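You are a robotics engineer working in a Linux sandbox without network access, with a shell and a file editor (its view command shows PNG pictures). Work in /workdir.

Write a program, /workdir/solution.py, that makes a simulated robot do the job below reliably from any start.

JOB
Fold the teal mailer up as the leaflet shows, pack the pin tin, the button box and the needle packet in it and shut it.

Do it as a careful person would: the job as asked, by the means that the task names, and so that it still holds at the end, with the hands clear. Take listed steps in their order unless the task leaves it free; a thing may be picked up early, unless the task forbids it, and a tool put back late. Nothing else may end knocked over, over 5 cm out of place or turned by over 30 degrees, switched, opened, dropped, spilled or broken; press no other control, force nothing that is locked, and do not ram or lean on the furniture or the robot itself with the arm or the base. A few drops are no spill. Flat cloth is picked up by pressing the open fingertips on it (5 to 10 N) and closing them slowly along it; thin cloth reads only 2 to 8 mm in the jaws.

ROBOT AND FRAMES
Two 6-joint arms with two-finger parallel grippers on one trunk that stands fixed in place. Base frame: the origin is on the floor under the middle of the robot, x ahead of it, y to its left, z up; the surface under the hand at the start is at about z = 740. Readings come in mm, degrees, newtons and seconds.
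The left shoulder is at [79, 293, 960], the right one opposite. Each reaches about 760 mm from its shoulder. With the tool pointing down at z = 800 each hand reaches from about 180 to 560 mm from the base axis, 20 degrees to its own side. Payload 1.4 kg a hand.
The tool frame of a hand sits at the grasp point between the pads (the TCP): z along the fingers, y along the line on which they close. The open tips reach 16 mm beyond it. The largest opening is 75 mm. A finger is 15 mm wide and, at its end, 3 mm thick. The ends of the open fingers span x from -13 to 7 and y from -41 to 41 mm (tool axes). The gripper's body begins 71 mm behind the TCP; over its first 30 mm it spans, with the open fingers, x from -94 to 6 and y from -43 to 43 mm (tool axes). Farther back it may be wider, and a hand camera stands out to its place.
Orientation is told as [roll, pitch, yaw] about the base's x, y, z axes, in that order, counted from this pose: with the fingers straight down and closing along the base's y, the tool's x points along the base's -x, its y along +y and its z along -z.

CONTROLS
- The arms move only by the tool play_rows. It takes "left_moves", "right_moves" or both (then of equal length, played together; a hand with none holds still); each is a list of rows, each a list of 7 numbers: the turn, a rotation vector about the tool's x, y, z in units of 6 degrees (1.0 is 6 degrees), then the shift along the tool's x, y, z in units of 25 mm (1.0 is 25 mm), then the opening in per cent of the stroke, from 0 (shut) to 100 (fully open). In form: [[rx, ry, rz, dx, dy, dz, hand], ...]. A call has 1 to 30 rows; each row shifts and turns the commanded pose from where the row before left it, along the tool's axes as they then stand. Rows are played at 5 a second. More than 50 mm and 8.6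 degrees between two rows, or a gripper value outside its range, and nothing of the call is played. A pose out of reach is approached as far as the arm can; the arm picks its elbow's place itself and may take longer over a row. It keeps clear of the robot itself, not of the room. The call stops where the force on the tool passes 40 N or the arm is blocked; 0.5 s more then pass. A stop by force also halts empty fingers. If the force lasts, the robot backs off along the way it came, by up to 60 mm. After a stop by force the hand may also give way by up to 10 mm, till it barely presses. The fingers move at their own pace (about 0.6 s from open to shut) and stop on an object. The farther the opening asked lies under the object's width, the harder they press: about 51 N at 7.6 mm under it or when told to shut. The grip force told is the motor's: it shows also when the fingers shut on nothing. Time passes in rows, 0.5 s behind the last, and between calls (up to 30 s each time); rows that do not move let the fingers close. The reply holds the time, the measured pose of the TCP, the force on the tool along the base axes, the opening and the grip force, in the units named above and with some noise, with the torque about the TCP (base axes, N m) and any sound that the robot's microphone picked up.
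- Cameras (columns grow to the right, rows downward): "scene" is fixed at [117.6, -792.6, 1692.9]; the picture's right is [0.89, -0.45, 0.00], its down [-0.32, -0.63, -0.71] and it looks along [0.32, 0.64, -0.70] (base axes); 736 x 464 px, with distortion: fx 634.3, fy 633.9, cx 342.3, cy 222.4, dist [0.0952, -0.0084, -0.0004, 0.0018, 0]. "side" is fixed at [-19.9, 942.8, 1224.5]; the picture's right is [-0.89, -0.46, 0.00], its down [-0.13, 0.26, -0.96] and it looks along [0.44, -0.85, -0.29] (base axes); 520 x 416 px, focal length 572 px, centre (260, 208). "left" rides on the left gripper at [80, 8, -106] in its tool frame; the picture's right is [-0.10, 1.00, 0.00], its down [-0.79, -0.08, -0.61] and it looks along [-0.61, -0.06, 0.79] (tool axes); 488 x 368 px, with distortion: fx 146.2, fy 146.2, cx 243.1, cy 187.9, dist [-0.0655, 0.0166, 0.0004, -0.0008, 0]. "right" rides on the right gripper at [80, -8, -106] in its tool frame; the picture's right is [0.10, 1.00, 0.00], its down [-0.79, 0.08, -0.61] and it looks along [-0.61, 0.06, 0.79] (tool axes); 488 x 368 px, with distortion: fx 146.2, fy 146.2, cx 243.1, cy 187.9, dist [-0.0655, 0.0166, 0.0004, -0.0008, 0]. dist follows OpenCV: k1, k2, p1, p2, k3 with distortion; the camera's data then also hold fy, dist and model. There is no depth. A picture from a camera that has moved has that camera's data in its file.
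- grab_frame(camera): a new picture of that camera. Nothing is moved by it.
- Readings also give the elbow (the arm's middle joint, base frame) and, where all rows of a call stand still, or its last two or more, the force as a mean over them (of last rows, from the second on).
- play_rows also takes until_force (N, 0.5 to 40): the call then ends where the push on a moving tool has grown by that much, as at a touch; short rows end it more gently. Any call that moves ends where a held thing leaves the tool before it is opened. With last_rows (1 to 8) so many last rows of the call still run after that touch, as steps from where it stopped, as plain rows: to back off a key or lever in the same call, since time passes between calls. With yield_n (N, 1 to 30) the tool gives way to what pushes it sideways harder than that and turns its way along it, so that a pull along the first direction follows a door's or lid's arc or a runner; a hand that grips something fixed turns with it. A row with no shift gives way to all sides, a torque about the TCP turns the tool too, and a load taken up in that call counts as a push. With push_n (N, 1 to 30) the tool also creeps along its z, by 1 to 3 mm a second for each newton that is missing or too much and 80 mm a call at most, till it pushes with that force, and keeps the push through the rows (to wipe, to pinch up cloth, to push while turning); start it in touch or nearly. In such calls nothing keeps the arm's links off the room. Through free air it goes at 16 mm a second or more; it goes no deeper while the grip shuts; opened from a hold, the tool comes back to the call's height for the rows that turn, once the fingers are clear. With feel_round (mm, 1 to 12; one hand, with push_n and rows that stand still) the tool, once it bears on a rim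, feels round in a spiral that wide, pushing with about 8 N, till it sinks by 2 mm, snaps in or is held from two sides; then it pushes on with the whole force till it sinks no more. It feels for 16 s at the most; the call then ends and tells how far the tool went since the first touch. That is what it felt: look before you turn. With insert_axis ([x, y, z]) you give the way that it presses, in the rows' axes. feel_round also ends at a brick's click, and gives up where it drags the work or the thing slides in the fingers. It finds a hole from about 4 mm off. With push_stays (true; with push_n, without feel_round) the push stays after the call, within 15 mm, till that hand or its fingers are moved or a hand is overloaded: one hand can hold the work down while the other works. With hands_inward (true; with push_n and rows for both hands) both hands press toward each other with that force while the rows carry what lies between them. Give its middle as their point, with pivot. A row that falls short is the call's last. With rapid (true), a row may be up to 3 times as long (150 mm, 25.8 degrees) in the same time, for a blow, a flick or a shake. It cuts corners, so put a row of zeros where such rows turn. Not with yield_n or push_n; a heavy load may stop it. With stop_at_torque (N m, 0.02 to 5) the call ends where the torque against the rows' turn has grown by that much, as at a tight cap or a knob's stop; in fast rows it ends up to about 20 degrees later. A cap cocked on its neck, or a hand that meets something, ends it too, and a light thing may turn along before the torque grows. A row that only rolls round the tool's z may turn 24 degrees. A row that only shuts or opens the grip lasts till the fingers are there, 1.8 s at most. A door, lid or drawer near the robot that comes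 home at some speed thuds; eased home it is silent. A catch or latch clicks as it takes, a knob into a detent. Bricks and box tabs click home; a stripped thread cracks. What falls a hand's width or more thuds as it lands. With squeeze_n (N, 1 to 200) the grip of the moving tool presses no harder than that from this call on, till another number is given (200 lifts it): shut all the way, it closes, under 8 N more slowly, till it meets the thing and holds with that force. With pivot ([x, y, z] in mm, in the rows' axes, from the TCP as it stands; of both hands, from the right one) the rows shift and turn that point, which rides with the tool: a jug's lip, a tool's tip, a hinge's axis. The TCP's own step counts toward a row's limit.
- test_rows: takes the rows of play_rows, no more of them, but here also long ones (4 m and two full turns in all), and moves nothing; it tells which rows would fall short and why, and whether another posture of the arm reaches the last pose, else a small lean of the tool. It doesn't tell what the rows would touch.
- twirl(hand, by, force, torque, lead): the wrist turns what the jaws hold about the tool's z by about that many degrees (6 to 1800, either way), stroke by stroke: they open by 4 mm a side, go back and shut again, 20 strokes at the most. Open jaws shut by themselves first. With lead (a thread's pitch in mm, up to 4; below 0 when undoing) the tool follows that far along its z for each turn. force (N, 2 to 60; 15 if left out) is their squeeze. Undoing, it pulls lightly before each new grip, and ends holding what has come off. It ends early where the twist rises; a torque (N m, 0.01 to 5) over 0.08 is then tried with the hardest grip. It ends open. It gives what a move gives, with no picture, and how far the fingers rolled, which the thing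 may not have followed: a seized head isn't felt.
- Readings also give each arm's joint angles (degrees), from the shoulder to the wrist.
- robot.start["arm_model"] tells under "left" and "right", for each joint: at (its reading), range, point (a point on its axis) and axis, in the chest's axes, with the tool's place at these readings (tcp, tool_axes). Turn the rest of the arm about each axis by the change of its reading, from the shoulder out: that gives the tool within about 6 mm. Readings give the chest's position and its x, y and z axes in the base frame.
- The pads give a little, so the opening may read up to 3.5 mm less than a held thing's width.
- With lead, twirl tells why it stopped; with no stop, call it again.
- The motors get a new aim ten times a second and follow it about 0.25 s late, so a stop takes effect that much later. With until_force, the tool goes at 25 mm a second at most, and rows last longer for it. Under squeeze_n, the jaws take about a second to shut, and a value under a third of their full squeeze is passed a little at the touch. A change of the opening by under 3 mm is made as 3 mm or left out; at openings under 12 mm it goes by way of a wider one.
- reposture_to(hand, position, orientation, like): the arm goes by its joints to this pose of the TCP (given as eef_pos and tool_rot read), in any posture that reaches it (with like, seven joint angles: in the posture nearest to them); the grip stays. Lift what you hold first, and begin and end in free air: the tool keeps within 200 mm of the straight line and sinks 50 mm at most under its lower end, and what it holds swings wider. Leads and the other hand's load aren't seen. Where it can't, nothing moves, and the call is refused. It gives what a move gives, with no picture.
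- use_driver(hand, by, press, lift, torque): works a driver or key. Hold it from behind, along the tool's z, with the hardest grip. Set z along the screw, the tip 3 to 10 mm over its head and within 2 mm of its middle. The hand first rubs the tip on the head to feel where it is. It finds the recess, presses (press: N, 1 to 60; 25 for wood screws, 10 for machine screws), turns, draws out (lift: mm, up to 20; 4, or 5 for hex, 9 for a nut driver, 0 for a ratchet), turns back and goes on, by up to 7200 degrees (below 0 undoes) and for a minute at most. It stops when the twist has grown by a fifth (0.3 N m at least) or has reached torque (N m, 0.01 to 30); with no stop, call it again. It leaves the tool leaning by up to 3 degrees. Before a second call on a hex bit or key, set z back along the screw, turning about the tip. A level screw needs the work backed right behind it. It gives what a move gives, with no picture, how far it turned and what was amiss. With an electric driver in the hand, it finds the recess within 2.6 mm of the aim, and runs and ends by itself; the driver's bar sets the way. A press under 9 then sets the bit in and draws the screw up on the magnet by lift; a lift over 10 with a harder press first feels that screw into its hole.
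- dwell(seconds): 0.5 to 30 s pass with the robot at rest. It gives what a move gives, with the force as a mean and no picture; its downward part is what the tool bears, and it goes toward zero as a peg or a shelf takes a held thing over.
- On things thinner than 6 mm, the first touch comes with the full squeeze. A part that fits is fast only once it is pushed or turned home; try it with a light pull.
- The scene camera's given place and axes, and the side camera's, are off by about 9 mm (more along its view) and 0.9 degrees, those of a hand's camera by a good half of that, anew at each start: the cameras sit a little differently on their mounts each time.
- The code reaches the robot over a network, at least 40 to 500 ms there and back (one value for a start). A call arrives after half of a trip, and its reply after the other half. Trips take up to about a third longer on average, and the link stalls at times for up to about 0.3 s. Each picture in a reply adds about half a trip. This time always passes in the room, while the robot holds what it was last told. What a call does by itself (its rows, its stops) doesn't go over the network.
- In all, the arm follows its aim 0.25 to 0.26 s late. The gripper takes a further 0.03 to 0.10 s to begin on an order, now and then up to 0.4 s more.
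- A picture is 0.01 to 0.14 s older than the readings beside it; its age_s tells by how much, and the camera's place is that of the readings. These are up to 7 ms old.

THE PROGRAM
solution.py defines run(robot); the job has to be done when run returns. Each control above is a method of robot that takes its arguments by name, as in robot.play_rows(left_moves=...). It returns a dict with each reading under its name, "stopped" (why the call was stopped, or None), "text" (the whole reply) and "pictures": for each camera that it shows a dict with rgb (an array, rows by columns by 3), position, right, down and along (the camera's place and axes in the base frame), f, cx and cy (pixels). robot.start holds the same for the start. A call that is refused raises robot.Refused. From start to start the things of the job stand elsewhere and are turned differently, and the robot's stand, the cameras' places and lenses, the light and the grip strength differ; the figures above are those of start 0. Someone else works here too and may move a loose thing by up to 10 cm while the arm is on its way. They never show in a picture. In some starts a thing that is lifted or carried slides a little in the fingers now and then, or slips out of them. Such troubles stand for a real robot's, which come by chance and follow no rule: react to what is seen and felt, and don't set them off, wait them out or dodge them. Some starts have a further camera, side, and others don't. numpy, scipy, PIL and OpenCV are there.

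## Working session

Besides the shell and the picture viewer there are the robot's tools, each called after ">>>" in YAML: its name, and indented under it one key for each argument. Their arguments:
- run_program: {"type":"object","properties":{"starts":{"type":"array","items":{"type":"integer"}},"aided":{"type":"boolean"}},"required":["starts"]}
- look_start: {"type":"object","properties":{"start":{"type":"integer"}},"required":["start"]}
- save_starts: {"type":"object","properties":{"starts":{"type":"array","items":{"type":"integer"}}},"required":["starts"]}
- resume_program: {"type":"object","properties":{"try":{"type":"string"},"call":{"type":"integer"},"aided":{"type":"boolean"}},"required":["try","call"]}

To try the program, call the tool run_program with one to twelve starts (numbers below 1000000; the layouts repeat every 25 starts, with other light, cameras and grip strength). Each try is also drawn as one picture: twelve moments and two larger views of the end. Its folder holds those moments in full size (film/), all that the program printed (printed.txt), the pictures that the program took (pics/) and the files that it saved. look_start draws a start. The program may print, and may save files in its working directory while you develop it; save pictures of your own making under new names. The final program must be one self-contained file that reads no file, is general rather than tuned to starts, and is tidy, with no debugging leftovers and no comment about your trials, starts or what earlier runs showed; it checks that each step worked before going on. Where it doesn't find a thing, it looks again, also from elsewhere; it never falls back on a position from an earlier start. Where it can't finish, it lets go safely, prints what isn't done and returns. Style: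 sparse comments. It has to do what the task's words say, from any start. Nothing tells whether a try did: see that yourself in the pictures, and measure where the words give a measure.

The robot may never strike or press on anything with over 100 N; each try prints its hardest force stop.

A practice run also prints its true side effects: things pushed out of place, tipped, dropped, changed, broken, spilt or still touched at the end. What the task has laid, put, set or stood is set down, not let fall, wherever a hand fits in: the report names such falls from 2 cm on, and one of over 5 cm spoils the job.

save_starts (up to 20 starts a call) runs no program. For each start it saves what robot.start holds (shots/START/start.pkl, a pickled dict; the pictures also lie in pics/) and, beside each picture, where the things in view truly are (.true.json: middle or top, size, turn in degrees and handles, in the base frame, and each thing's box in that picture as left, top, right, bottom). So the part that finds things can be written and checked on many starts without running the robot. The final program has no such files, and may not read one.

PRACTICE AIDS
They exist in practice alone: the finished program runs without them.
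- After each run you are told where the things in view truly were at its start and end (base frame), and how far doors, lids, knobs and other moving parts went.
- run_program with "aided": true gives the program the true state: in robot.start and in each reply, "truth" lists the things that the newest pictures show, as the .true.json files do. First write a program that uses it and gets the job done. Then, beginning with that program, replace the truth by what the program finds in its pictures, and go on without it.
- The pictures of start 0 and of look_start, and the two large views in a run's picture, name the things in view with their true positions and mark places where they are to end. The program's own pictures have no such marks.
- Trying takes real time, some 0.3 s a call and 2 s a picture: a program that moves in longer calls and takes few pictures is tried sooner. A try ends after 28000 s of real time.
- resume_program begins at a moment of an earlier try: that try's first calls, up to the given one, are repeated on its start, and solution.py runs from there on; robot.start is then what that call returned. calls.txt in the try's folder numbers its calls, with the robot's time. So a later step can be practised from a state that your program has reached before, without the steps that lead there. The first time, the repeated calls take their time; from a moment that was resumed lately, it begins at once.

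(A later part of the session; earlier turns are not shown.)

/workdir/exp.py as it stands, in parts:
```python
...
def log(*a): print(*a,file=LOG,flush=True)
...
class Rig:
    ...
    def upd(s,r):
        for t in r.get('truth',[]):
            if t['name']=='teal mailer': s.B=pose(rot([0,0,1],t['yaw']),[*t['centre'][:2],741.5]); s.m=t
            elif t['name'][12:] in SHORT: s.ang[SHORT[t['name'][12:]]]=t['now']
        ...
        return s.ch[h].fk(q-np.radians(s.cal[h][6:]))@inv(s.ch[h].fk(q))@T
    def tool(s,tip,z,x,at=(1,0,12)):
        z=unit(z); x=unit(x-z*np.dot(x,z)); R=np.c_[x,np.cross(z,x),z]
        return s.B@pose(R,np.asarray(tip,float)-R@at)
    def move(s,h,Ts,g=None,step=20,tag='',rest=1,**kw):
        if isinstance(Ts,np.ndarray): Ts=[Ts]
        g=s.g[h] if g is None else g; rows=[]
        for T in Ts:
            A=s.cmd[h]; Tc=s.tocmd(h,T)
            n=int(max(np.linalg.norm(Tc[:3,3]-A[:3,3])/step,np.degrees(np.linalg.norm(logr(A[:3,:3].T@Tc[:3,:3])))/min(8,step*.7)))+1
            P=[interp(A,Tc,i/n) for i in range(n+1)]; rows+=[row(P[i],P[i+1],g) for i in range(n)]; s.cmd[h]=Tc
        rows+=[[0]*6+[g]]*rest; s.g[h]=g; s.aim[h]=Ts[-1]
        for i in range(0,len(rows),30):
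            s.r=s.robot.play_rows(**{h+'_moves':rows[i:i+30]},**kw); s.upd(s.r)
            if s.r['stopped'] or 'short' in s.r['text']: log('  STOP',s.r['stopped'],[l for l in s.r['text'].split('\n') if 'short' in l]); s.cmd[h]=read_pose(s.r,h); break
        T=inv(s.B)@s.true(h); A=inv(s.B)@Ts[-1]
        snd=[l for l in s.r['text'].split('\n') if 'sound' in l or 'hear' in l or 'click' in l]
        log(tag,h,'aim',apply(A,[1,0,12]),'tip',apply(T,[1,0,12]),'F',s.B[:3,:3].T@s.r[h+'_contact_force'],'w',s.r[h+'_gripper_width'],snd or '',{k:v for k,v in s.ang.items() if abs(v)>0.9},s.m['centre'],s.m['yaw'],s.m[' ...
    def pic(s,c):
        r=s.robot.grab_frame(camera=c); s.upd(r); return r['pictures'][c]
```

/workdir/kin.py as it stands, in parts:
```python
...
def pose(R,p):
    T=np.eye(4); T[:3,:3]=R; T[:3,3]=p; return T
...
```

>>> run_program:
  starts: [16]
  aided: true

```text
start 16: the program ran to its end; ended at 64 s after 40 calls; force stops 1, the hardest at 40 N; side effects: parcel is still touched; picture: runs/006_start16/film.png
truly, at the start (base frame, mm): teal mailer middle [381.0, -85.0, 741.0], turned -96.0 degrees; pin tin middle [453.0, 193.0, 748.0], turned 127.0 degrees; teal mailer inside top [385.0, -85.0, 743.0], turned -96.0 degrees; button box middle [558.0, 167.0, 748.0], turned -42.0 degrees; needle packet middle [563.0, 77.0, 748.0], turned 71.0 degrees; teal mailer front wall middle [308.0, -77.0, 741.0], turned to -0.0 degrees (shut 90.0, open 0.0); teal mailer left front ear middle [319.0, 17.0, 741.0], turned to -0.0 degrees (shut 90.0, open 0.0); teal mailer right front ear middle [299.0, -172.0, 741.0], turned to -0.0 degrees (shut 90.0, open 0.0); teal mailer left outer wall middle [392.0, 21.0, 741.0], turned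 to -0.0 degrees (shut 90.0, open 0.0); teal mailer right outer wall middle [370.0, -190.0, 741.0], turned to -0.0 degrees (shut 90.0, open 0.0); teal mailer back wall middle [455.0, -92.0, 741.0], turned to -0.0 degrees (shut 90.0, open 0.0); teal mailer left wall top middle [395.0, 52.0, 741.0], turned to -0.0 degrees (shut 90.0, open 0.0); teal mailer right wall top middle [367.0, -221.0, 741.0], turned to -0.0 degrees (shut 90.0, open 0.0); teal mailer left back ear middle [463.0, 2.0, 741.0], turned to 0.0 degrees (shut 90.0, open 0.0); teal mailer right back ear middle [444.0, -186.0, 741.0], turned to 0.0 degrees (shut 90.0, open 0.0); teal mailer left inner wall middle [398.0, 81.0, 741.0], turned to -0.0 degrees (shut 90.0, open 0.0)
truly, at the end (base frame, mm): teal mailer middle [382.0, -84.0, 741.0], turned -96.0 degrees; pin tin middle [453.0, 193.0, 748.0], turned 127.0 degrees; teal mailer inside top [386.0, -84.0, 743.0], turned -96.0 degrees; button box middle [558.0, 167.0, 748.0], turned -42.0 degrees; needle packet middle [563.0, 77.0, 748.0], turned 71.0 degrees; teal mailer right inner wall middle [366.0, -250.0, 744.0], turned to 0.6 degrees (shut 90.0, open 0.0); teal mailer right wall top middle [369.0, -220.0, 742.0], turned to 0.8 degrees (shut 90.0, open 0.0); teal mailer front wall middle [309.0, -77.0, 742.0], turned to 0.0 degrees (shut 90.0, open 0.0); teal mailer back wall middle [456.0, -91.0, 742.0], turned to 0.0 degrees (shut 90.0, open 0.0); teal mailer right outer wall middle [372.0, -190.0, 742.0], turned to 0.9 degrees (shut 90.0, open 0.0); teal mailer left outer wall middle [392.0, 21.0, 742.0], turned to 0.0 degrees (shut 90.0, open 0.0); teal mailer right back ear middle [445.0, -186.0, 742.0], turned to 0.0 degrees (shut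 90.0, open 0.0); teal mailer left front ear middle [319.0, 17.0, 742.0], turned to 0.0 degrees (shut 90.0, open 0.0); teal mailer left back ear middle [463.0, 3.0, 742.0], turned to 0.0 degrees (shut 90.0, open 0.0); teal mailer right front ear middle [301.0, -171.0, 742.0], turned to 0.0 degrees (shut 90.0, open 0.0); teal mailer left wall top middle [395.0, 52.0, 742.0], turned to -0.0 degrees (shut 90.0, open 0.0)
truly, parts that move: teal mailer front wall turns from 90 (shut) to 0 (open) degrees: -0 at the start, -0 to -0 on the way, 0 at the end; teal mailer left front ear turns from 90 (shut) to 0 (open) degrees: -0 at the start, -0 to -0 on the way, 0 at the end; teal mailer right front ear turns from 90 (shut) to 0 (open) degrees: -0 at the start, -0 to -0 on the way, 0 at the end; teal mailer left outer wall turns from 90 (shut) to 0 (open) degrees: -0 at the start, -0 to -0 on the way, 0 at the end; teal mailer right outer wall turns from 90 (shut) to 0 (open) degrees: -0 at the start, -0 to 1 on the way, 0.9 at the end; teal mailer back wall turns from 90 (shut) to 0 (open) degrees: -0 at the start, -0 to -0 on the way, 0 at the end; teal mailer left wall top turns from 90 (shut) to 0 (open) degrees: -0 at the start, -0 to -0 on the way, -0 at the end; teal mailer right wall top turns from 90 (shut) to 0 (open) degrees: -0 at the start, -0 to 0.8 on the way, 0.8 at the end
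```

```bash
cd /workdir; cat $(ls -d runs/* | tail -1)/log.txt
```

```text
 right aim [230.  -0. 120.] tip [230.4  -2.5 120.4] F [ 0.3 -0.1  0.3] w 0.0  {} [381.0, -85.0, 741.0] -96.0 0
 left aim [ 0. -0. 80.] tip [ 0.   0.8 80.8] F [-2.7 -2.6 -0.3] w 0.0  {} [381.0, -85.0, 741.0] -96.0 0
 left aim [ 0. -0. 15.] tip [-0.2  1.  17.4] F [-0.8 -0.6  1. ] w 0.0  {} [381.0, -85.0, 741.0] -96.0 0
 left aim [ 0. -0. 10.] tip [ 0.1  1.2 12.5] F [ 0.8 -0.3  0.7] w 0.0  {} [381.0, -85.0, 741.0] -96.0 0
 left aim [ 0. -0.  7.] tip [-0.4  1.1  9.1] F [ 0.  -0.1  0.7] w 0.0  {} [381.0, -85.0, 741.0] -96.0 0
 left aim [ 0. -0.  5.] tip [-0.5  1.1  7.4] F [-2.4 -1.3  2.1] w 0.0  {} [381.0, -85.0, 741.0] -96.0 0
 left aim [ 0. -0.  3.] tip [-0.5  0.7  6.9] F [0.6 1.2 6.5] w 0.0  {} [381.0, -85.0, 741.0] -96.0 0
 left aim [ 0. -0.  1.] tip [-0.8  0.7  6.1] F [-3.2 -2.7  9.6] w 0.0  {} [381.0, -85.0, 741.0] -96.0 0
 left aim [ 0. -0. -1.] tip [-0.7  0.5  5.7] F [-4.  -4.  11.4] w 0.0  {} [381.0, -85.0, 741.0] -96.0 0
 left aim [ 0. -0. -3.] tip [-0.4  0.3  5.6] F [-3.  -4.4 15.6] w 0.0  {} [381.0, -85.0, 741.0] -96.0 0
 left aim [ 0. -0. -5.] tip [-0.7  0.4  5.3] F [-2.1 -0.5 18.4] w 0.0  {} [381.0, -85.0, 741.0] -96.0 0
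 left aim [ 0. -0. -7.] tip [-1.   0.5  4.5] F [-4.9 -3.3 20.1] w 0.0  {} [381.0, -85.0, 741.0] -96.0 0
 right aim [210.  20.  15.] tip [210.8  20.3  15.1] F [-0.6 -1.8  1.2] w 0.0  {} [381.0, -85.0, 741.0] -96.0 0
 right aim [210.  20.  10.] tip [210.9  20.3  11.1] F [-0.2 -0.9  0.4] w 0.0  {} [381.0, -85.0, 741.0] -96.0 0
 right aim [210.  20.   7.] tip [211.2  20.1   8.4] F [-0.1 -0.   1.5] w 0.0  {} [381.0, -85.0, 741.0] -96.0 0
 right aim [210.  20.   5.] tip [210.8  20.3   6.1] F [ 0.1 -0.2  0.4] w 0.0  {} [381.0, -85.0, 741.0] -96.0 0
 right aim [210.  20.   3.] tip [211.5  20.4   4.2] F [-0.8  0.   1.4] w 0.0  {} [381.0, -85.0, 741.0] -96.0 0
 right aim [210.  20.   1.] tip [210.7  20.3   2. ] F [-0.7 -0.1  0.7] w 0.0  {} [381.0, -85.0, 741.0] -96.0 0
 right aim [210.  20.  -1.] tip [210.6  20.3   0.9] F [0.7 1.  2.5] w 0.0  {} [381.0, -85.0, 741.0] -96.0 0
 right aim [210.  20.  -3.] tip [210.2  20.3   0.5] F [ 0.1 -0.4  3.8] w 0.0  {} [381.0, -85.0, 741.0] -96.0 0
 right aim [210.1  19.   -5. ] tip [209.9  19.5   0.1] F [ 3.  -0.4  8.6] w 0.0  {} [382.0, -85.0, 741.0] -96.0 0
 right aim [203.  20.  -3.] tip [208.5  19.8   0.2] F [10.6  1.5 10.7] w 0.0  {} [382.0, -85.0, 741.0] -96.0 0
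 right aim [199.  20.  -3.] tip [208.   19.7  -0.1] F [12.9  1.6 15.2] w 0.0  {} [382.0, -85.0, 741.0] -96.0 0
 right aim [196.  20.  -3.] tip [207.5  19.6  -0. ] F [13.9  2.4 15.8] w 0.0  {} [382.0, -85.0, 741.0] -96.0 0
 right aim [193.  20.  -3.] tip [206.9  19.6  -0.3] F [16.2  0.3 17.9] w 0.0  {} [382.0, -85.0, 741.0] -96.0 0
 right aim [190.  20.  -3.] tip [206.4  18.5  -0.9] F [18.3  1.7 19.7] w 0.0  {} [382.0, -85.0, 741.0] -96.0 0
 right aim [187.  20.  -3.] tip [205.7  17.5  -1.2] F [20.1  1.8 21.6] w 0.0  {} [382.0, -85.0, 741.0] -96.0 0
 right aim [184.  20.  -3.] tip [205.3  17.1  -1.5] F [21.   1.4 23.9] w 0.0  {} [382.0, -85.0, 741.0] -96.0 0
  STOP stopped in row 3 (right hand): the force on the tool passed its limit at 40 N (the readings are from after the stop); the commanded pose is now the measured one []
 right aim [184.  20.   2.] tip [202.7  18.8   1.8] F [-0.7 -0.9  0.2] w 0.0  {} [382.0, -85.0, 741.0] -96.0 0
 right aim [184.  20.   6.] tip [192.1  19.3   2.4] F [ 4.3 -1.7  3.9] w 0.1  {} [382.0, -85.0, 741.0] -96.0 0
 right aim [185.   20.1  10. ] tip [192.4  19.3   3.8] F [1.8 1.1 1.1] w 0.1  {} [382.0, -84.0, 741.0] -96.0 0
 right aim [184.  20.  15.] tip [191.6  20.1   7.8] F [ 2.5  1.7 -1.2] w 0.3  {'outerR': 1.0} [382.0, -84.0, 741.0] -96.0 0
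 right aim [184.  20.  20.] tip [186.4  20.3  14.5] F [ 0.7  1.8 -0.1] w 0.0  {} [382.0, -84.0, 741.0] -96.0 0
 right aim [184.  20.  30.] tip [185.6  19.9  25.3] F [ 0.1  0.3 -0.5] w 0.0  {} [382.0, -84.0, 741.0] -96.0 0
```

```bash
cd /workdir; sed -i 's/at=(1,0,12)/at=(0,0,16)/; s/\[1,0,12\]/[0,0,16]/g' exp.py
cat > solution.py <<'E'
import sys; sys.path.insert(0,'/workdir')
from exp import *
def run(robot):
    g=Rig(robot,16); D=np.array([0,0,-1.]); X=np.array([1.,0,0]); Y=np.array([0,1.,0])
    g.move('right',g.tool([230,0,120],D,-Y),0)
    g.move('left',g.tool([-20,0,80],D+0.3*X+0.2*Y,-Y-X),0)
    g.move('left',g.tool([-20,0,-5],D+0.3*X+0.2*Y,-Y-X),0,step=8,rest=2)
    R=lambda x,z,t=0:g.tool([x,22,z],rot(Y,t)@D,-Y)
    for z in (15,2,0,-2,-3.5):
        g.move('right',R(203,z),0,step=8,rest=2)
    g.pic('right')
    for x in (199,196,193,190,187):
        g.move('right',R(x,-3.5),0,step=5,rest=2)
    for z in (0,3,6,10,15,20):
        g.move('right',R(187-z*z/150,z),0,step=3,rest=2)
    g.pic('right'); g.pic('scene')
    g.move('right',R(170,20,20),0,step=3,rest=2)
    g.move('right',R(150,20,30),0,step=3,rest=2)
    g.pic('right'); g.pic('scene')
E
```

```text
(no output)
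```

>>> run_program:
  starts: [16]
  aided: true

```text
start 16: the program ran to its end; ended at 48 s after 27 calls; force stops 0; side effects: parcel is still touched; parcel right inner is still touched; picture: runs/007_start16/film.png
truly, at the start (base frame, mm): teal mailer middle [381.0, -85.0, 741.0], turned -96.0 degrees; pin tin middle [453.0, 193.0, 748.0], turned 127.0 degrees; teal mailer inside top [385.0, -85.0, 743.0], turned -96.0 degrees; button box middle [558.0, 167.0, 748.0], turned -42.0 degrees; needle packet middle [563.0, 77.0, 748.0], turned 71.0 degrees; teal mailer front wall middle [308.0, -77.0, 741.0], turned to -0.0 degrees (shut 90.0, open 0.0); teal mailer left front ear middle [319.0, 17.0, 741.0], turned to -0.0 degrees (shut 90.0, open 0.0); teal mailer right front ear middle [299.0, -172.0, 741.0], turned to -0.0 degrees (shut 90.0, open 0.0); teal mailer left outer wall middle [392.0, 21.0, 741.0], turned to -0.0 degrees (shut 90.0, open 0.0); teal mailer right outer wall middle [370.0, -190.0, 741.0], turned to -0.0 degrees (shut 90.0, open 0.0); teal mailer back wall middle [455.0, -92.0, 741.0], turned to -0.0 degrees (shut 90.0, open 0.0); teal mailer left wall top middle [395.0, 52.0, 741.0], turned to -0.0 degrees (shut 90.0, open 0.0); teal mailer right wall top middle [367.0, -221.0, 741.0], turned to -0.0 degrees (shut 90.0, open 0.0); teal mailer left back ear middle [463.0, 2.0, 741.0], turned to 0.0 degrees (shut 90.0, open 0.0); teal mailer right back ear middle [444.0, -186.0, 741.0], turned to 0.0 degrees (shut 90.0, open 0.0); teal mailer left inner wall middle [398.0, 81.0, 741.0], turned to -0.0 degrees (shut 90.0, open 0.0)
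truly, at the end (base frame, mm): teal mailer middle [384.0, -74.0, 741.0], turned -95.0 degrees; pin tin middle [453.0, 193.0, 748.0], turned 127.0 degrees; teal mailer inside top [388.0, -74.0, 743.0], turned -95.0 degrees; button box middle [558.0, 167.0, 748.0], turned -42.0 degrees; needle packet middle [563.0, 77.0, 748.0], turned 71.0 degrees; teal mailer right inner wall middle [369.0, -239.0, 748.0], turned to 6.9 degrees (shut 90.0, open 0.0); teal mailer right wall top middle [372.0, -210.0, 742.0], turned to 6.4 degrees (shut 90.0, open 0.0); teal mailer front wall middle [310.0, -67.0, 742.0], turned to 0.2 degrees (shut 90.0, open 0.0); teal mailer back wall middle [458.0, -80.0, 742.0], turned to 0.1 degrees (shut 90.0, open 0.0); teal mailer left outer wall middle [393.0, 32.0, 742.0], turned to 0.6 degrees (shut 90.0, open 0.0); teal mailer right outer wall middle [375.0, -179.0, 741.0], turned to -0.0 degrees (shut 90.0, open 0.0); teal mailer left front ear middle [320.0, 27.0, 742.0], turned to 0.4 degrees (shut 90.0, open 0.0); teal mailer left back ear middle [464.0, 15.0, 742.0], turned to 0.5 degrees (shut 90.0, open 0.0); teal mailer right back ear middle [448.0, -174.0, 742.0], turned to 0.3 degrees (shut 90.0, open 0.0); teal mailer left wall top middle [396.0, 63.0, 742.0], turned to -0.0 degrees (shut 90.0, open 0.0); teal mailer right front ear middle [303.0, -162.0, 742.0], turned to 0.1 degrees (shut 90.0, open 0.0)
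truly, parts that move: teal mailer front wall turns from 90 (shut) to 0 (open) degrees: -0 at the start, -0 to 0.2 on the way, 0.2 at the end; teal mailer left front ear turns from 90 (shut) to 0 (open) degrees: -0 at the start, -0 to 0.4 on the way, 0.4 at the end; teal mailer right front ear turns from 90 (shut) to 0 (open) degrees: -0 at the start, -0 to 0.1 on the way, 0.1 at the end; teal mailer left outer wall turns from 90 (shut) to 0 (open) degrees: -0 at the start, -0 to 0.6 on the way, 0.6 at the end; teal mailer right outer wall turns from 90 (shut) to 0 (open) degrees: -0 at the start, -0 to 6.3 on the way, -0 at the end; teal mailer back wall turns from 90 (shut) to 0 (open) degrees: -0 at the start, -0 to 0.1 on the way, 0.1 at the end; teal mailer left wall top turns from 90 (shut) to 0 (open) degrees: -0 at the start, -0 to -0 on the way, -0 at the end; teal mailer right wall top turns from 90 (shut) to 0 (open) degrees: -0 at the start, -0 to 6.5 on the way, 6.4 at the end
```

```bash
cd /workdir; cat $(ls -d runs/* | tail -1)/log.txt
```

```text
 right aim [230.  -0. 120.] tip [230.4  -2.4 121. ] F [ 0.3 -0.2  0.2] w 0.0  {} [381.0, -85.0, 741.0] -96.0 0
 left aim [-20.   0.  80.] tip [-19.9   0.7  80.7] F [-1.9 -1.5 -0.1] w 0.0  {} [381.0, -85.0, 741.0] -96.0 0
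 left aim [-20.   0.  -5.] tip [-19.6   0.2   2.1] F [-3.3 -3.1 12.1] w 0.0  {} [381.0, -85.0, 741.0] -96.0 0
 right aim [203.  22.  15.] tip [203.2  21.   15.7] F [ 0.3 -0.7  0.6] w 0.0  {} [381.0, -85.0, 741.0] -96.0 0
 right aim [203.  22.   2.] tip [202.7  22.2   3.6] F [-0.2 -0.2  2. ] w 0.0  {} [381.0, -85.0, 741.0] -96.0 0
 right aim [203.  22.   0.] tip [202.5  22.4   1.3] F [ 0.1 -0.2  1.1] w 0.0  {} [381.0, -85.0, 741.0] -96.0 0
 right aim [203.  22.  -2.] tip [202.4  21.3  -1.4] F [0.9 0.4 0.4] w 0.0  {} [381.0, -85.0, 741.0] -96.0 0
 right aim [203.   22.   -3.5] tip [203.2  21.4  -3.1] F [ 0.1 -0.1  0.3] w 0.0  {} [381.0, -85.0, 741.0] -96.0 0
 right aim [199.   22.   -3.5] tip [200.2  21.3  -3.2] F [ 0.2 -0.7  0.5] w 0.0  {} [381.0, -85.0, 741.0] -96.0 0
 right aim [196.   22.   -3.5] tip [198.4  21.4  -3.2] F [ 0.9 -2.   1.8] w 0.0  {} [381.0, -85.0, 741.0] -96.0 0
 right aim [193.   22.   -3.5] tip [197.3  21.4  -3. ] F [2.1 0.3 3.4] w 0.0  {} [381.0, -85.0, 741.0] -96.0 0
 right aim [190.   22.   -3.5] tip [194.4  21.7  -3.1] F [ 1.9 -1.7  1. ] w 0.0  {} [381.0, -85.0, 741.0] -96.0 0
 right aim [187.   22.   -3.5] tip [193.7  21.8  -3. ] F [ 2.5 -0.3  2.1] w 0.0  {} [381.0, -85.0, 741.0] -96.0 0
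 right aim [187.  22.   0.] tip [193.8  22.1  -1.6] F [ 2.9  0.3 -1.3] w 0.0  {} [381.0, -85.0, 741.0] -96.0 0
 right aim [186.9  22.    3. ] tip [193.6  21.8   1.5] F [ 3.  -0.1 -1.3] w 0.0  {'outerR': 1.2} [381.0, -85.0, 741.0] -96.0 0
 right aim [186.8  22.    6. ] tip [193.6  21.8   4.1] F [ 3.5  0.9 -1.4] w 0.0  {'outerR': 2.1, 'topR': 1.5, 'innerR': 1.3} [381.0, -85.0, 741.0] -96.0 0
 right aim [186.3  22.   10. ] tip [193.2  22.1   8.3] F [ 3.2  1.2 -0.9] w 0.0  {'outerR': 3.6, 'topR': 2.1, 'innerR': 1.9} [381.0, -85.0, 741.0] -96.0 0
 right aim [185.5  22.   15. ] tip [192.5  22.   13.5] F [ 1.5  0.3 -0.9] w 0.0  {'outerR': 4.9, 'topR': 3.5, 'innerR': 3.1} [381.0, -85.0, 741.0] -96.0 0
 right aim [184.3  22.   20. ] tip [191.5  22.   18. ] F [ 2.2  0.9 -0.5] w 0.0  {'outerR': 6.3, 'topR': 4.5, 'innerR': 4.0} [381.0, -85.0, 741.0] -96.0 0
 right aim [170.  22.  20.] tip [189.7  21.8  14.5] F [ 6.  -1.   2.5] w 0.0  {'outerR': 3.2, 'topR': 6.5, 'innerR': 6.2} [381.0, -85.0, 741.0] -96.0 0
 right aim [161.6  17.3  20. ] tip [188.8  20.4   8.5] F [ 9.3 -0.5  0.9] w 0.0  {'topR': 6.4, 'innerR': 6.9} [384.0, -74.0, 741.0] -95.0 0
```

```bash
cd /workdir; cat > solution.py <<'E'
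import sys; sys.path.insert(0,'/workdir')
from exp import *
def run(robot):
    g=Rig(robot,16); D=np.array([0,0,-1.]); X=np.array([1.,0,0]); Y=np.array([0,1.,0])
    g.move('right',g.tool([130,-100,120],D,X),0)
    g.move('left',g.tool([-60,35,80],D+0.5*X+0.0*Y,-X),0)
    g.move('left',g.tool([-60,35,-7],D+0.5*X+0.0*Y,-X),0,step=8,rest=2)
    R=lambda y,z,t=0:g.tool([50,y,z],rot(X,t)@D,X)
    g.move('right',R(-111,20),0)
    g.move('right',R(-111,-3),0,step=5)
    g.pic('right'); g.pic('scene')
    arc=lambda a,r=52,t=0:R(-46.5-r*np.cos(np.radians(a))-2*min(1,a/30),r*np.sin(np.radians(a))-3,t)
    g.move('right',R(-96,-3),0,step=3)
    g.move('right',[arc(a,50) for a in range(5,46,5)],0,step=5)
    g.pic('right')
    g.move('right',R(-110,30),0,step=5)
    g.pic('right')
    g.move('right',R(-110,4),0,step=5)
    g.move('right',[arc(a,44) for a in range(15,91,10)],0,step=5)
    g.pic('right')
    g.move('right',R(-90,40),0,step=5)
    r=robot.dwell(seconds=10); g.upd(r); log(g.ang)
    for top in (110,130,150):
        g.move('right',R(-90,25),0,step=10)
        g.move('right',R(-50,35),0,step=5)
        g.move('right',[arc(a,44) for a in range(90,top+1,10)],0,step=5)
        g.pic('right')
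        g.move('right',[arc(a,44) for a in range(top,50,-20)],0,step=10)
    r=robot.dwell(seconds=10); g.upd(r); log(g.ang)
    g.pic('right'); g.pic('scene')
E
```

```text
(no output)
```

>>> run_program:
  starts: [16]
  aided: true

```text
start 16: the program ran to its end; ended at 75 s after 36 calls; force stops 0; side effects: parcel is still touched; picture: runs/008_start16/film.png
truly, at the start (base frame, mm): teal mailer middle [381.0, -85.0, 741.0], turned -96.0 degrees; pin tin middle [453.0, 193.0, 748.0], turned 127.0 degrees; teal mailer inside top [385.0, -85.0, 743.0], turned -96.0 degrees; button box middle [558.0, 167.0, 748.0], turned -42.0 degrees; needle packet middle [563.0, 77.0, 748.0], turned 71.0 degrees; teal mailer front wall middle [308.0, -77.0, 741.0], turned to -0.0 degrees (shut 90.0, open 0.0); teal mailer left front ear middle [319.0, 17.0, 741.0], turned to -0.0 degrees (shut 90.0, open 0.0); teal mailer right front ear middle [299.0, -172.0, 741.0], turned to -0.0 degrees (shut 90.0, open 0.0); teal mailer left outer wall middle [392.0, 21.0, 741.0], turned to -0.0 degrees (shut 90.0, open 0.0); teal mailer right outer wall middle [370.0, -190.0, 741.0], turned to -0.0 degrees (shut 90.0, open 0.0); teal mailer back wall middle [455.0, -92.0, 741.0], turned to -0.0 degrees (shut 90.0, open 0.0); teal mailer left wall top middle [395.0, 52.0, 741.0], turned to -0.0 degrees (shut 90.0, open 0.0); teal mailer right wall top middle [367.0, -221.0, 741.0], turned to -0.0 degrees (shut 90.0, open 0.0); teal mailer left back ear middle [463.0, 2.0, 741.0], turned to 0.0 degrees (shut 90.0, open 0.0); teal mailer right back ear middle [444.0, -186.0, 741.0], turned to 0.0 degrees (shut 90.0, open 0.0); teal mailer left inner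 wall middle [398.0, 81.0, 741.0], turned to -0.0 degrees (shut 90.0, open 0.0)
truly, at the end (base frame, mm): teal mailer middle [384.0, -87.0, 741.0], turned -95.0 degrees; pin tin middle [453.0, 193.0, 748.0], turned 127.0 degrees; teal mailer inside top [388.0, -88.0, 743.0], turned -95.0 degrees; button box middle [558.0, 167.0, 748.0], turned -42.0 degrees; needle packet middle [563.0, 77.0, 748.0], turned 71.0 degrees; teal mailer left back ear middle [464.0, 1.0, 742.0], turned to 0.1 degrees (shut 90.0, open 0.0); teal mailer left outer wall middle [392.0, 18.0, 742.0], turned to 0.1 degrees (shut 90.0, open 0.0); teal mailer right front ear middle [303.0, -176.0, 742.0], turned to -0.0 degrees (shut 90.0, open 0.0); teal mailer front wall middle [310.0, -81.0, 742.0], turned to 1.3 degrees (shut 90.0, open 0.0); teal mailer left wall top middle [395.0, 49.0, 742.0], turned to -0.0 degrees (shut 90.0, open 0.0); teal mailer back wall middle [457.0, -93.0, 741.0], turned to 0.0 degrees (shut 90.0, open 0.0); teal mailer right outer wall middle [375.0, -193.0, 742.0], turned to -0.0 degrees (shut 90.0, open 0.0); teal mailer left inner wall middle [398.0, 79.0, 742.0], turned to -0.0 degrees (shut 90.0, open 0.0); teal mailer left front ear middle [319.0, 13.0, 742.0], turned to 0.1 degrees (shut 90.0, open 0.0); teal mailer left lid wing middle [537.0, -13.0, 742.0], turned to 0.0 degrees (shut 90.0, open 0.0); teal mailer right wall top middle [372.0, -224.0, 742.0], turned to -0.0 degrees (shut 90.0, open 0.0)
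truly, parts that move: teal mailer front wall turns from 90 (shut) to 0 (open) degrees: -0 at the start, -0.1 to 1.4 on the way, 1.3 at the end; teal mailer left front ear turns from 90 (shut) to 0 (open) degrees: -0 at the start, -0 to 0.1 on the way, 0.1 at the end; teal mailer right front ear turns from 90 (shut) to 0 (open) degrees: -0 at the start, -0 to -0 on the way, -0 at the end; teal mailer left outer wall turns from 90 (shut) to 0 (open) degrees: -0 at the start, -0 to 0.1 on the way, 0.1 at the end; teal mailer right outer wall turns from 90 (shut) to 0 (open) degrees: -0 at the start, -0 to -0 on the way, -0 at the end; teal mailer back wall turns from 90 (shut) to 0 (open) degrees: -0 at the start, -0 to -0 on the way, 0 at the end; teal mailer left wall top turns from 90 (shut) to 0 (open) degrees: -0 at the start, -0 to -0 on the way, -0 at the end; teal mailer right wall top turns from 90 (shut) to 0 (open) degrees: -0 at the start, -0 to -0 on the way, -0 at the end
```

```bash
cd /workdir; cat $(ls -d runs/* | tail -1)/log.txt
```

```text
 right aim [ 130. -100.  120.] tip [ 130.2 -102.4  119.1] F [-0.8  1.7 -0.1] w 0.0  {} [381.0, -85.0, 741.0] -96.0 0
 left aim [-60.  35.  80.] tip [-60.9  35.5  80.4] F [-0.8 -2.2  0.2] w 0.0  {} [381.0, -85.0, 741.0] -96.0 0
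 left aim [-60.  35.  -7.] tip [-59.9  34.6   1.2] F [-3.9 -2.8 14.6] w 0.0  {} [381.0, -85.0, 741.0] -96.0 0
 right aim [  50. -111.   20.] tip [  51.4 -111.5   19.8] F [ 1.3 -1.1  1.3] w 0.0  {} [381.0, -85.0, 741.0] -96.0 0
 right aim [  50. -111.   -3.] tip [  50.5 -111.6   -2.5] F [-0.4  0.1  0.2] w 0.0  {} [381.0, -85.0, 741.0] -96.0 0
 right aim [ 48.4 -97.9  -3. ] tip [  49.3 -104.5   -2.7] F [-0.3 -2.9  4.1] w 0.0  {} [382.0, -85.0, 742.0] -95.0 0
 right aim [ 49.1 -84.9  32.4] tip [ 48.4 -86.9  30.2] F [ 0.5  0.1 -1.2] w 0.0  {'front': 1.4} [383.0, -86.0, 741.0] -95.0 0
 right aim [  50. -110.   30.] tip [  49.1 -111.9   29.1] F [-0.8  0.8 -0.5] w 0.0  {'front': 1.4} [383.0, -86.0, 741.0] -95.0 0
 right aim [  50. -110.    4.] tip [  48.1 -111.5    4.9] F [-0.3 -0.6  0.4] w 0.0  {'front': 1.4} [383.0, -86.0, 741.0] -95.0 0
  STOP None ['right hand out of reach, approached as far as the arm can: row 15 (row 15: the arm would meet the other arm; short by 4.0 mm and 0.0 degrees)']
 right aim [ 50.  -52.3  40.8] tip [ 48.8 -71.5  32.1] F [ 0.2  0.8 -0.7] w 0.0  {'front': 1.4} [383.0, -86.0, 741.0] -95.0 0
 right aim [ 50. -90.  40.] tip [ 49.8 -88.8  41. ] F [-0.6  1.3 -1.2] w 0.0  {'front': 1.3} [383.0, -86.0, 741.0] -95.0 0
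{'front': 1.3, 'fearL': 0.1, 'fearR': 0.0, 'outerL': 0.1, 'outerR': -0.0, 'back': 0.0, 'topL': -0.0, 'topR': -0.0, 'bearL': 0.1, 'bearR': -0.0, 'innerL': -0.0, 'innerR': -0.0, 'wingR': 0.0, 'wingL': 0.0, 'lid': -0.0}
 right aim [ 50. -90.  25.] tip [ 50.3 -89.7  28.3] F [ 0.4 -1.1 -0.2] w 0.0  {'front': 1.3} [383.0, -87.0, 741.0] -95.0 0
  STOP None ['right hand out of reach, approached as far as the arm can: row 6 (row 6: the arm would meet the other arm; short by 5.0 mm and 0.0 degrees)']
 right aim [ 50. -50.  35.] tip [ 50.5 -69.3  32.1] F [-0.6 -0.4 -1. ] w 0.0  {'front': 1.3} [383.0, -87.0, 741.0] -95.0 0
  STOP None ['right hand out of reach, approached as far as the arm can: row 1 (row 1: the arm would meet the other arm; short by 4.0 mm and 0.0 degrees)']
 right aim [ 50.  -33.5  38.3] tip [ 50.4 -69.2  32.1] F [-0.2 -1.1  0.3] w 0.0  {'front': 1.3} [383.0, -87.0, 741.0] -95.0 0
  STOP None ['right hand out of reach, approached as far as the arm can: row 1 (row 1: the arm would meet the other arm; short by 10.0 mm and 0.0 degrees)']
 right aim [ 50.  -63.5  38.3] tip [ 50.4 -69.2  32.1] F [ 0.6 -1.5  0.1] w 0.0  {'front': 1.3} [383.0, -87.0, 741.0] -95.0 0
 right aim [ 50. -90.  25.] tip [ 51.  -90.   24.5] F [ 0.   0.7 -1.3] w 0.0  {'front': 1.3} [383.0, -87.0, 741.0] -95.0 0
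  STOP None ['right hand out of reach, approached as far as the arm can: row 6 (row 6: the arm would meet the other arm; short by 5.0 mm and 0.0 degrees)']
 right aim [ 50. -50.  35.] tip [ 48.6 -68.9  30.5] F [ 1.2 -1.3  0. ] w 0.0  {'front': 1.3} [383.0, -87.0, 741.0] -95.0 0
  STOP None ['right hand out of reach, approached as far as the arm can: row 1 (row 1: the arm would meet the other arm; short by 5.0 mm and 0.0 degrees)']
 right aim [ 50.  -20.2  30.7] tip [ 48.6 -68.8  30.5] F [ 1.1 -0.7  0.6] w 0.0  {'front': 1.3} [383.0, -87.0, 741.0] -95.0 0
  STOP None ['right hand out of reach, approached as far as the arm can: row 1 (row 1: the arm would meet the other arm; short by 10.0 mm and 0.0 degrees)']
 right aim [ 50.  -63.5  38.3] tip [ 48.5 -68.8  30.5] F [ 1.2 -0.9 -0.3] w 0.0  {'front': 1.3} [383.0, -87.0, 741.0] -95.0 0
 right aim [ 50. -90.  25.] tip [ 52.2 -90.9  25.6] F [ 0.1  0.2 -0.1] w 0.0  {'front': 1.3} [383.0, -87.0, 741.0] -95.0 0
  STOP None ['right hand out of reach, approached as far as the arm can: row 6 (row 6: the arm would meet the other arm; short by 4.0 mm and 0.0 degrees)']
 right aim [ 50. -50.  35.] tip [ 50.8 -68.9  30.2] F [0.5 0.2 0.3] w 0.0  {'front': 1.3} [383.0, -87.0, 741.0] -95.0 0
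  STOP None ['right hand out of reach, approached as far as the arm can: row 1 (row 1: the arm would meet the other arm; short by 5.0 mm and 0.0 degrees)']
 right aim [ 50.  -10.4  19. ] tip [ 50.8 -68.9  30.3] F [ 0.  -0.4 -0.8] w 0.0  {'front': 1.3} [383.0, -87.0, 741.0] -95.0 0
  STOP None ['right hand out of reach, approached as far as the arm can: row 1 (row 1: the arm would meet the other arm; short by 10.0 mm and 0.0 degrees)']
 right aim [ 50.  -63.5  38.3] tip [ 50.8 -68.8  30.3] F [-0.5  0.4 -0.2] w 0.0  {'front': 1.3} [383.0, -87.0, 741.0] -95.0 0
{'front': 1.3, 'fearL': 0.1, 'fearR': -0.0, 'outerL': 0.1, 'outerR': -0.0, 'back': 0.0, 'topL': -0.0, 'topR': -0.0, 'bearL': 0.1, 'bearR': -0.0, 'innerL': -0.0, 'innerR': -0.0, 'wingR': 0.0, 'wingL': 0.0, 'lid': -0.0}
```

View /workdir/runs/008_start16/film.png

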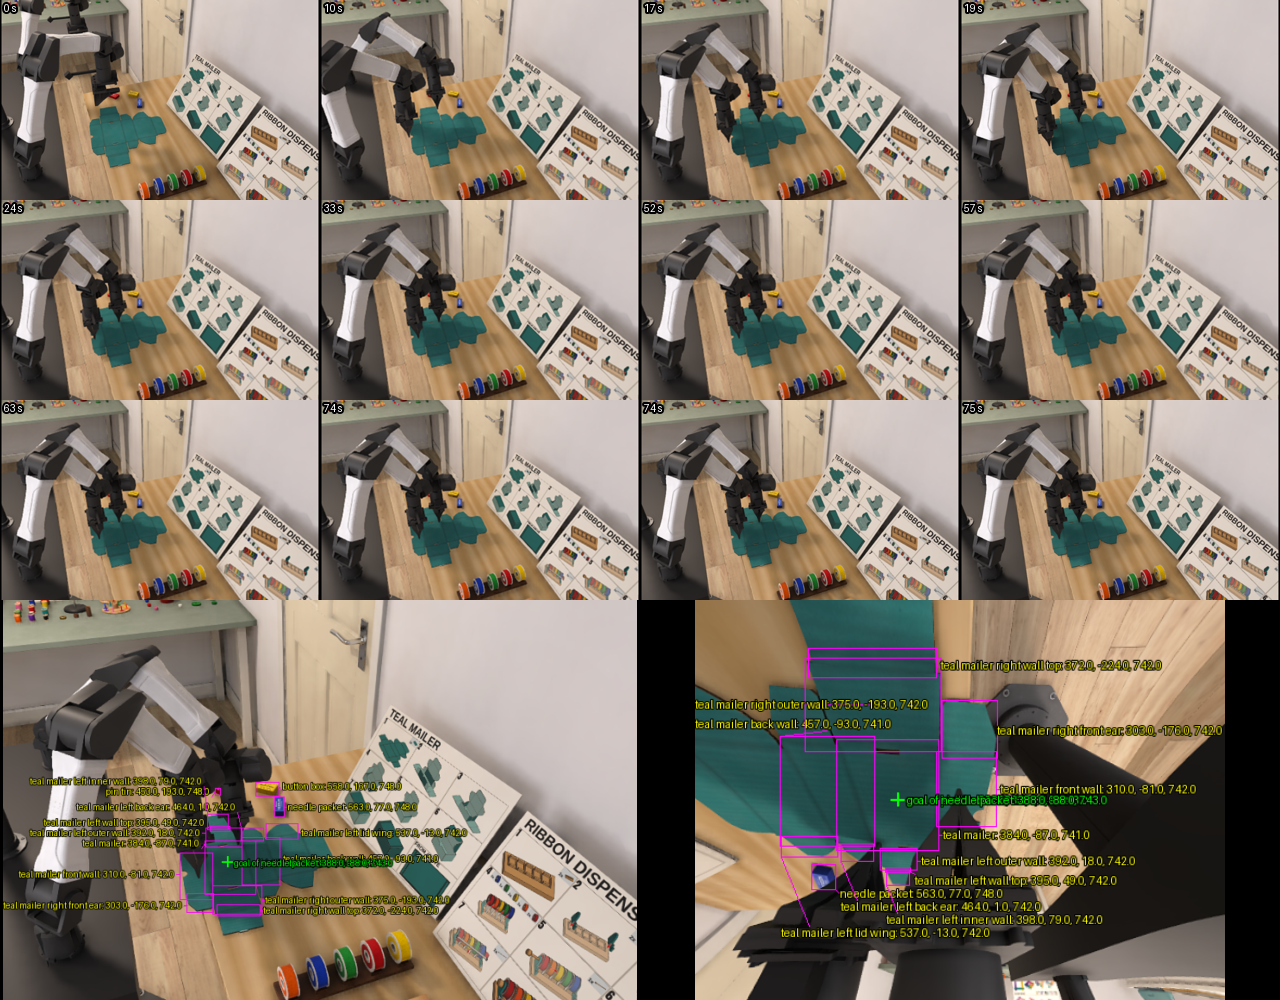

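```bash
cd /workdir; python3 - <<'E'
s=open('exp.py').read()
s=s.replace("""        for T in Ts:
            A=s.cmd[h]""","""        g0=s.g[h]
        for k,T in enumerate(Ts):
            g1=g[k] if np.ndim(g) else g
            if not np.ndim(g): g0=g
            A=s.cmd[h]""").replace("rows+=[row(P[i],P[i+1],g) for i in range(n)]; s.cmd[h]=Tc\n","rows+=[row(P[i],P[i+1],g0+(g1-g0)*(i+1)/n) for i in range(n)]; s.cmd[h]=Tc; g0=g1\n        g=g0\n")
s=s.replace("'w',s.r[h+'_gripper_width'],","'w',s.r[h+'_gripper_width'],s.r[h+'_finger_force'],")
open('exp.py','w').write(s)
E
cat > solution.py <<'E'
import sys; sys.path.insert(0,'/workdir')
from exp import *
def run(robot):
    g=Rig(robot,16); D=np.array([0,0,-1.]); X=np.array([1.,0,0]); Y=np.array([0,1.,0])
    def R(y,z,t,w,x=35):
        T=g.tool([x,y,z],rot(X,-t)@D,X,at=(0,0,16))
        s=np.sign(T[:3,1]@g.B[:3,1])
        return T@pose(np.eye(3),[0,-s*w/2,0])
    P=lambda w:w/0.75
    g.move('right',R(-34,100,2.3,75),100)
    g.pic('right')
    g.move('right',R(-34,10,2.3,75),100)
    g.move('right',R(-34,-8,2.3,75),100,step=5)
    g.pic('right')
    for w in (70,66,62):
        g.move('right',R(-34,-8,2.3,w),[P(w)],step=3,rest=2,squeeze_n=8)
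    for t,w in ((8,61),(14,60),(20,58),(25,54),(25,48),(25,40),(25,30),(25,20)):
        g.move('right',R(-34,-8,t,w),[P(w)],step=3,rest=2)
    g.pic('right'); g.pic('scene')
    g.move('right',R(-34,-8,25,75),[100],step=6,rest=2)
    r=robot.dwell(seconds=10); g.upd(r); log(g.ang['front'])
    g.move('right',R(-34,-8,25,10),[P(10)],step=6,rest=2)
    g.move('right',R(-34,-8,25,75),[100],step=6,rest=2)
    g.move('right',R(-34,-8,40,75),[100],step=6,rest=2)
    g.move('right',R(-34,-8,40,10),[P(10)],step=6,rest=2)
    g.move('right',R(-34,-8,40,75),[100],step=6,rest=2)
    r=robot.dwell(seconds=10); g.upd(r); log(g.ang['front'])
    g.pic('right'); g.pic('scene')
E
```

```text
(no output)
```

>>> run_program:
  starts: [16]
  aided: true

```text
start 16: the program ran to its end; ended at 61 s after 28 calls; force stops 0; side effects: parcel is still touched; picture: runs/009_start16/film.png
truly, at the start (base frame, mm): teal mailer middle [381.0, -85.0, 741.0], turned -96.0 degrees; pin tin middle [453.0, 193.0, 748.0], turned 127.0 degrees; teal mailer inside top [385.0, -85.0, 743.0], turned -96.0 degrees; button box middle [558.0, 167.0, 748.0], turned -42.0 degrees; needle packet middle [563.0, 77.0, 748.0], turned 71.0 degrees; teal mailer front wall middle [308.0, -77.0, 741.0], turned to -0.0 degrees (shut 90.0, open 0.0); teal mailer left front ear middle [319.0, 17.0, 741.0], turned to -0.0 degrees (shut 90.0, open 0.0); teal mailer right front ear middle [299.0, -172.0, 741.0], turned to -0.0 degrees (shut 90.0, open 0.0); teal mailer left outer wall middle [392.0, 21.0, 741.0], turned to -0.0 degrees (shut 90.0, open 0.0); teal mailer right outer wall middle [370.0, -190.0, 741.0], turned to -0.0 degrees (shut 90.0, open 0.0); teal mailer back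 wall middle [455.0, -92.0, 741.0], turned to -0.0 degrees (shut 90.0, open 0.0); teal mailer left wall top middle [395.0, 52.0, 741.0], turned to -0.0 degrees (shut 90.0, open 0.0); teal mailer right wall top middle [367.0, -221.0, 741.0], turned to -0.0 degrees (shut 90.0, open 0.0); teal mailer left back ear middle [463.0, 2.0, 741.0], turned to 0.0 degrees (shut 90.0, open 0.0); teal mailer right back ear middle [444.0, -186.0, 741.0], turned to 0.0 degrees (shut 90.0, open 0.0); teal mailer left inner wall middle [398.0, 81.0, 741.0], turned to -0.0 degrees (shut 90.0, open 0.0)
truly, at the end (base frame, mm): teal mailer middle [365.0, -87.0, 741.0], turned -96.0 degrees; pin tin middle [453.0, 193.0, 748.0], turned 127.0 degrees; teal mailer inside top [369.0, -87.0, 743.0], turned -96.0 degrees; button box middle [558.0, 167.0, 748.0], turned -42.0 degrees; needle packet middle [563.0, 77.0, 748.0], turned 71.0 degrees; teal mailer front wall middle [292.0, -79.0, 742.0], turned to 0.2 degrees (shut 90.0, open 0.0); teal mailer right front ear middle [283.0, -174.0, 742.0], turned to 0.0 degrees (shut 90.0, open 0.0); teal mailer right outer wall middle [354.0, -192.0, 742.0], turned to 0.6 degrees (shut 90.0, open 0.0); teal mailer right wall top middle [351.0, -223.0, 742.0], turned to 0.0 degrees (shut 90.0, open 0.0); teal mailer left front ear middle [302.0, 15.0, 742.0], turned to 0.0 degrees (shut 90.0, open 0.0); teal mailer back wall middle [439.0, -94.0, 742.0], turned to 0.0 degrees (shut 90.0, open 0.0); teal mailer right back ear middle [428.0, -188.0, 742.0], turned to 0.0 degrees (shut 90.0, open 0.0); teal mailer right inner wall middle [348.0, -253.0, 742.0], turned to -0.0 degrees (shut 90.0, open 0.0); teal mailer left outer wall middle [376.0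, 19.0, 742.0], turned to 0.1 degrees (shut 90.0, open 0.0); teal mailer left wall top middle [379.0, 50.0, 742.0], turned to -0.1 degrees (shut 90.0, open 0.0); teal mailer left back ear middle [447.0, 1.0, 742.0], turned to 0.0 degrees (shut 90.0, open 0.0)
truly, parts that move: teal mailer front wall turns from 90 (shut) to 0 (open) degrees: -0 at the start, -0 to 0.2 on the way, 0.2 at the end; teal mailer left front ear turns from 90 (shut) to 0 (open) degrees: -0 at the start, -0 to -0 on the way, 0 at the end; teal mailer right front ear turns from 90 (shut) to 0 (open) degrees: -0 at the start, -0 to -0 on the way, 0 at the end; teal mailer left outer wall turns from 90 (shut) to 0 (open) degrees: -0 at the start, -0 to 0.1 on the way, 0.1 at the end; teal mailer right outer wall turns from 90 (shut) to 0 (open) degrees: -0 at the start, -0 to 0.6 on the way, 0.6 at the end; teal mailer back wall turns from 90 (shut) to 0 (open) degrees: -0 at the start, -0 to -0 on the way, 0 at the end; teal mailer left wall top turns from 90 (shut) to 0 (open) degrees: -0 at the start, -0.1 to -0 on the way, -0.1 at the end; teal mailer right wall top turns from 90 (shut) to 0 (open) degrees: -0 at the start, -0 to -0 on the way, 0 at the end
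```

```bash
cd /workdir; cat $(ls -d runs/* | tail -1)/log.txt
```

```text
 right aim [ 35.  -71.5 101.5] tip [ 36.2 -73.  100.9] F [-0.3  1.  -0.4] w 75.0 0.0  {} [381.0, -85.0, 741.0] -96.0 0
 right aim [ 35.  -71.5  11.5] tip [ 35.4 -69.9  13.3] F [-0.1 -0.7  0.8] w 75.0 0.0  {} [381.0, -85.0, 741.0] -96.0 0
 right aim [ 35.  -71.5  -6.5] tip [ 35.5 -70.8   0.4] F [-1.2 -4.5 17.1] w 74.8 0.0  {} [381.0, -85.0, 741.0] -96.0 0
 right aim [ 35.  -69.   -6.6] tip [ 35.9 -68.6   0.5] F [-2.9 -5.  18.4] w 71.2 0.0  {} [381.0, -85.0, 741.0] -96.0 0
 right aim [ 35.  -67.   -6.7] tip [ 36.  -66.4   0.3] F [-2.1 -5.2 18.5] w 64.7 0.0  {} [381.0, -85.0, 741.0] -96.0 0
 right aim [ 34.9 -64.   -6.8] tip [ 35.8 -63.7   0.5] F [-2.5 -4.9 18.5] w 61.4 0.1  {} [380.0, -85.0, 741.0] -96.0 0
 right aim [ 35.  -64.2  -3.8] tip [ 35.3 -63.8   3.4] F [-2.4 -2.4 17. ] w 61.4 0.0  {} [380.0, -85.0, 741.0] -96.0 0
 right aim [ 35.  -63.1  -0.7] tip [ 35.5 -63.2   7.2] F [-1.8 -1.8 16.3] w 61.4 0.0  {} [380.0, -85.0, 741.0] -96.0 0
 right aim [ 35.  -61.3   1.9] tip [ 35.7 -61.8  10.4] F [-1.2 -0.2 15.1] w 58.0 0.0  {} [380.0, -85.0, 741.0] -96.0 0
 right aim [ 35.  -58.5   3.4] tip [ 35.6 -60.1  12.6] F [-1.6  1.8 13.5] w 54.7 0.0  {} [380.0, -85.0, 741.0] -96.0 0
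 right aim [ 34.9 -54.8   2.1] tip [ 35.8 -56.9  11.3] F [-3.9  2.9 15.3] w 48.4 0.1  {} [379.0, -85.0, 741.0] -96.0 0
 right aim [ 34.8 -50.1   0.5] tip [ 35.7 -52.8   9.7] F [-1.3  0.9 13. ] w 39.0 0.2  {} [377.0, -85.0, 741.0] -96.0 0
 right aim [ 34.8 -45.6  -1.7] tip [ 35.7 -48.7   7.5] F [-3.7  3.6 12.6] w 29.0 0.0  {} [375.0, -85.0, 741.0] -96.0 0
 right aim [ 34.8 -41.1  -3.8] tip [ 35.5 -44.5   5.6] F [-2.9  3.5 13.7] w 20.2 0.0  {} [373.0, -85.0, 741.0] -96.0 0
 right aim [ 35.  -68.    7.8] tip [ 34.  -70.8  17. ] F [-2.9  3.  15.5] w 74.6 0.0  {} [373.0, -85.0, 741.0] -96.0 0
0.1
 right aim [ 34.6 -34.6  -5.9] tip [ 35.  -49.8   9.1] F [-3.4  2.9 16.9] w 35.6 0.1  {} [369.0, -85.0, 741.0] -96.0 0
 right aim [ 34.9 -67.    7.8] tip [ 34.6 -70.5  17.1] F [-2.7  2.8 16. ] w 74.6 0.1  {} [368.0, -85.0, 741.0] -96.0 0
 right aim [ 35.  -62.7  16.1] tip [ 34.6 -65.3  26.9] F [-1.5  2.4 11.4] w 74.8 0.0  {} [368.0, -85.0, 741.0] -96.0 0
 right aim [ 34.8 -35.8  -4.8] tip [ 35.1 -50.8  16.4] F [-3.8  3.9 10.1] w 39.5 0.0  {} [366.0, -85.0, 741.0] -96.0 0
 right aim [ 33.9 -61.8  16.1] tip [ 33.9 -67.7  28.2] F [-3.1  4.3  9.8] w 74.6 0.0  {} [365.0, -86.0, 741.0] -96.0 0
0.2
```

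```bash
cd /workdir; sed -i 's/,2.3,/,-2.8,/g; s/((8,61),(14,60)/((3,61),(8,61),(14,60)/; s/,squeeze_n=8/,squeeze_n=12/' solution.py; sed -i "s/,s.m\['centre'\],s.m\['yaw'\],s.m\['tilt'\])/,[int(v) for v in (*s.m['centre'][:2],s.m['yaw'],s.m['tilt'])])/; s/log(tag,h,'aim'/log(tag,h[0],'aim'/" exp.py
```

```text
(no output)
```

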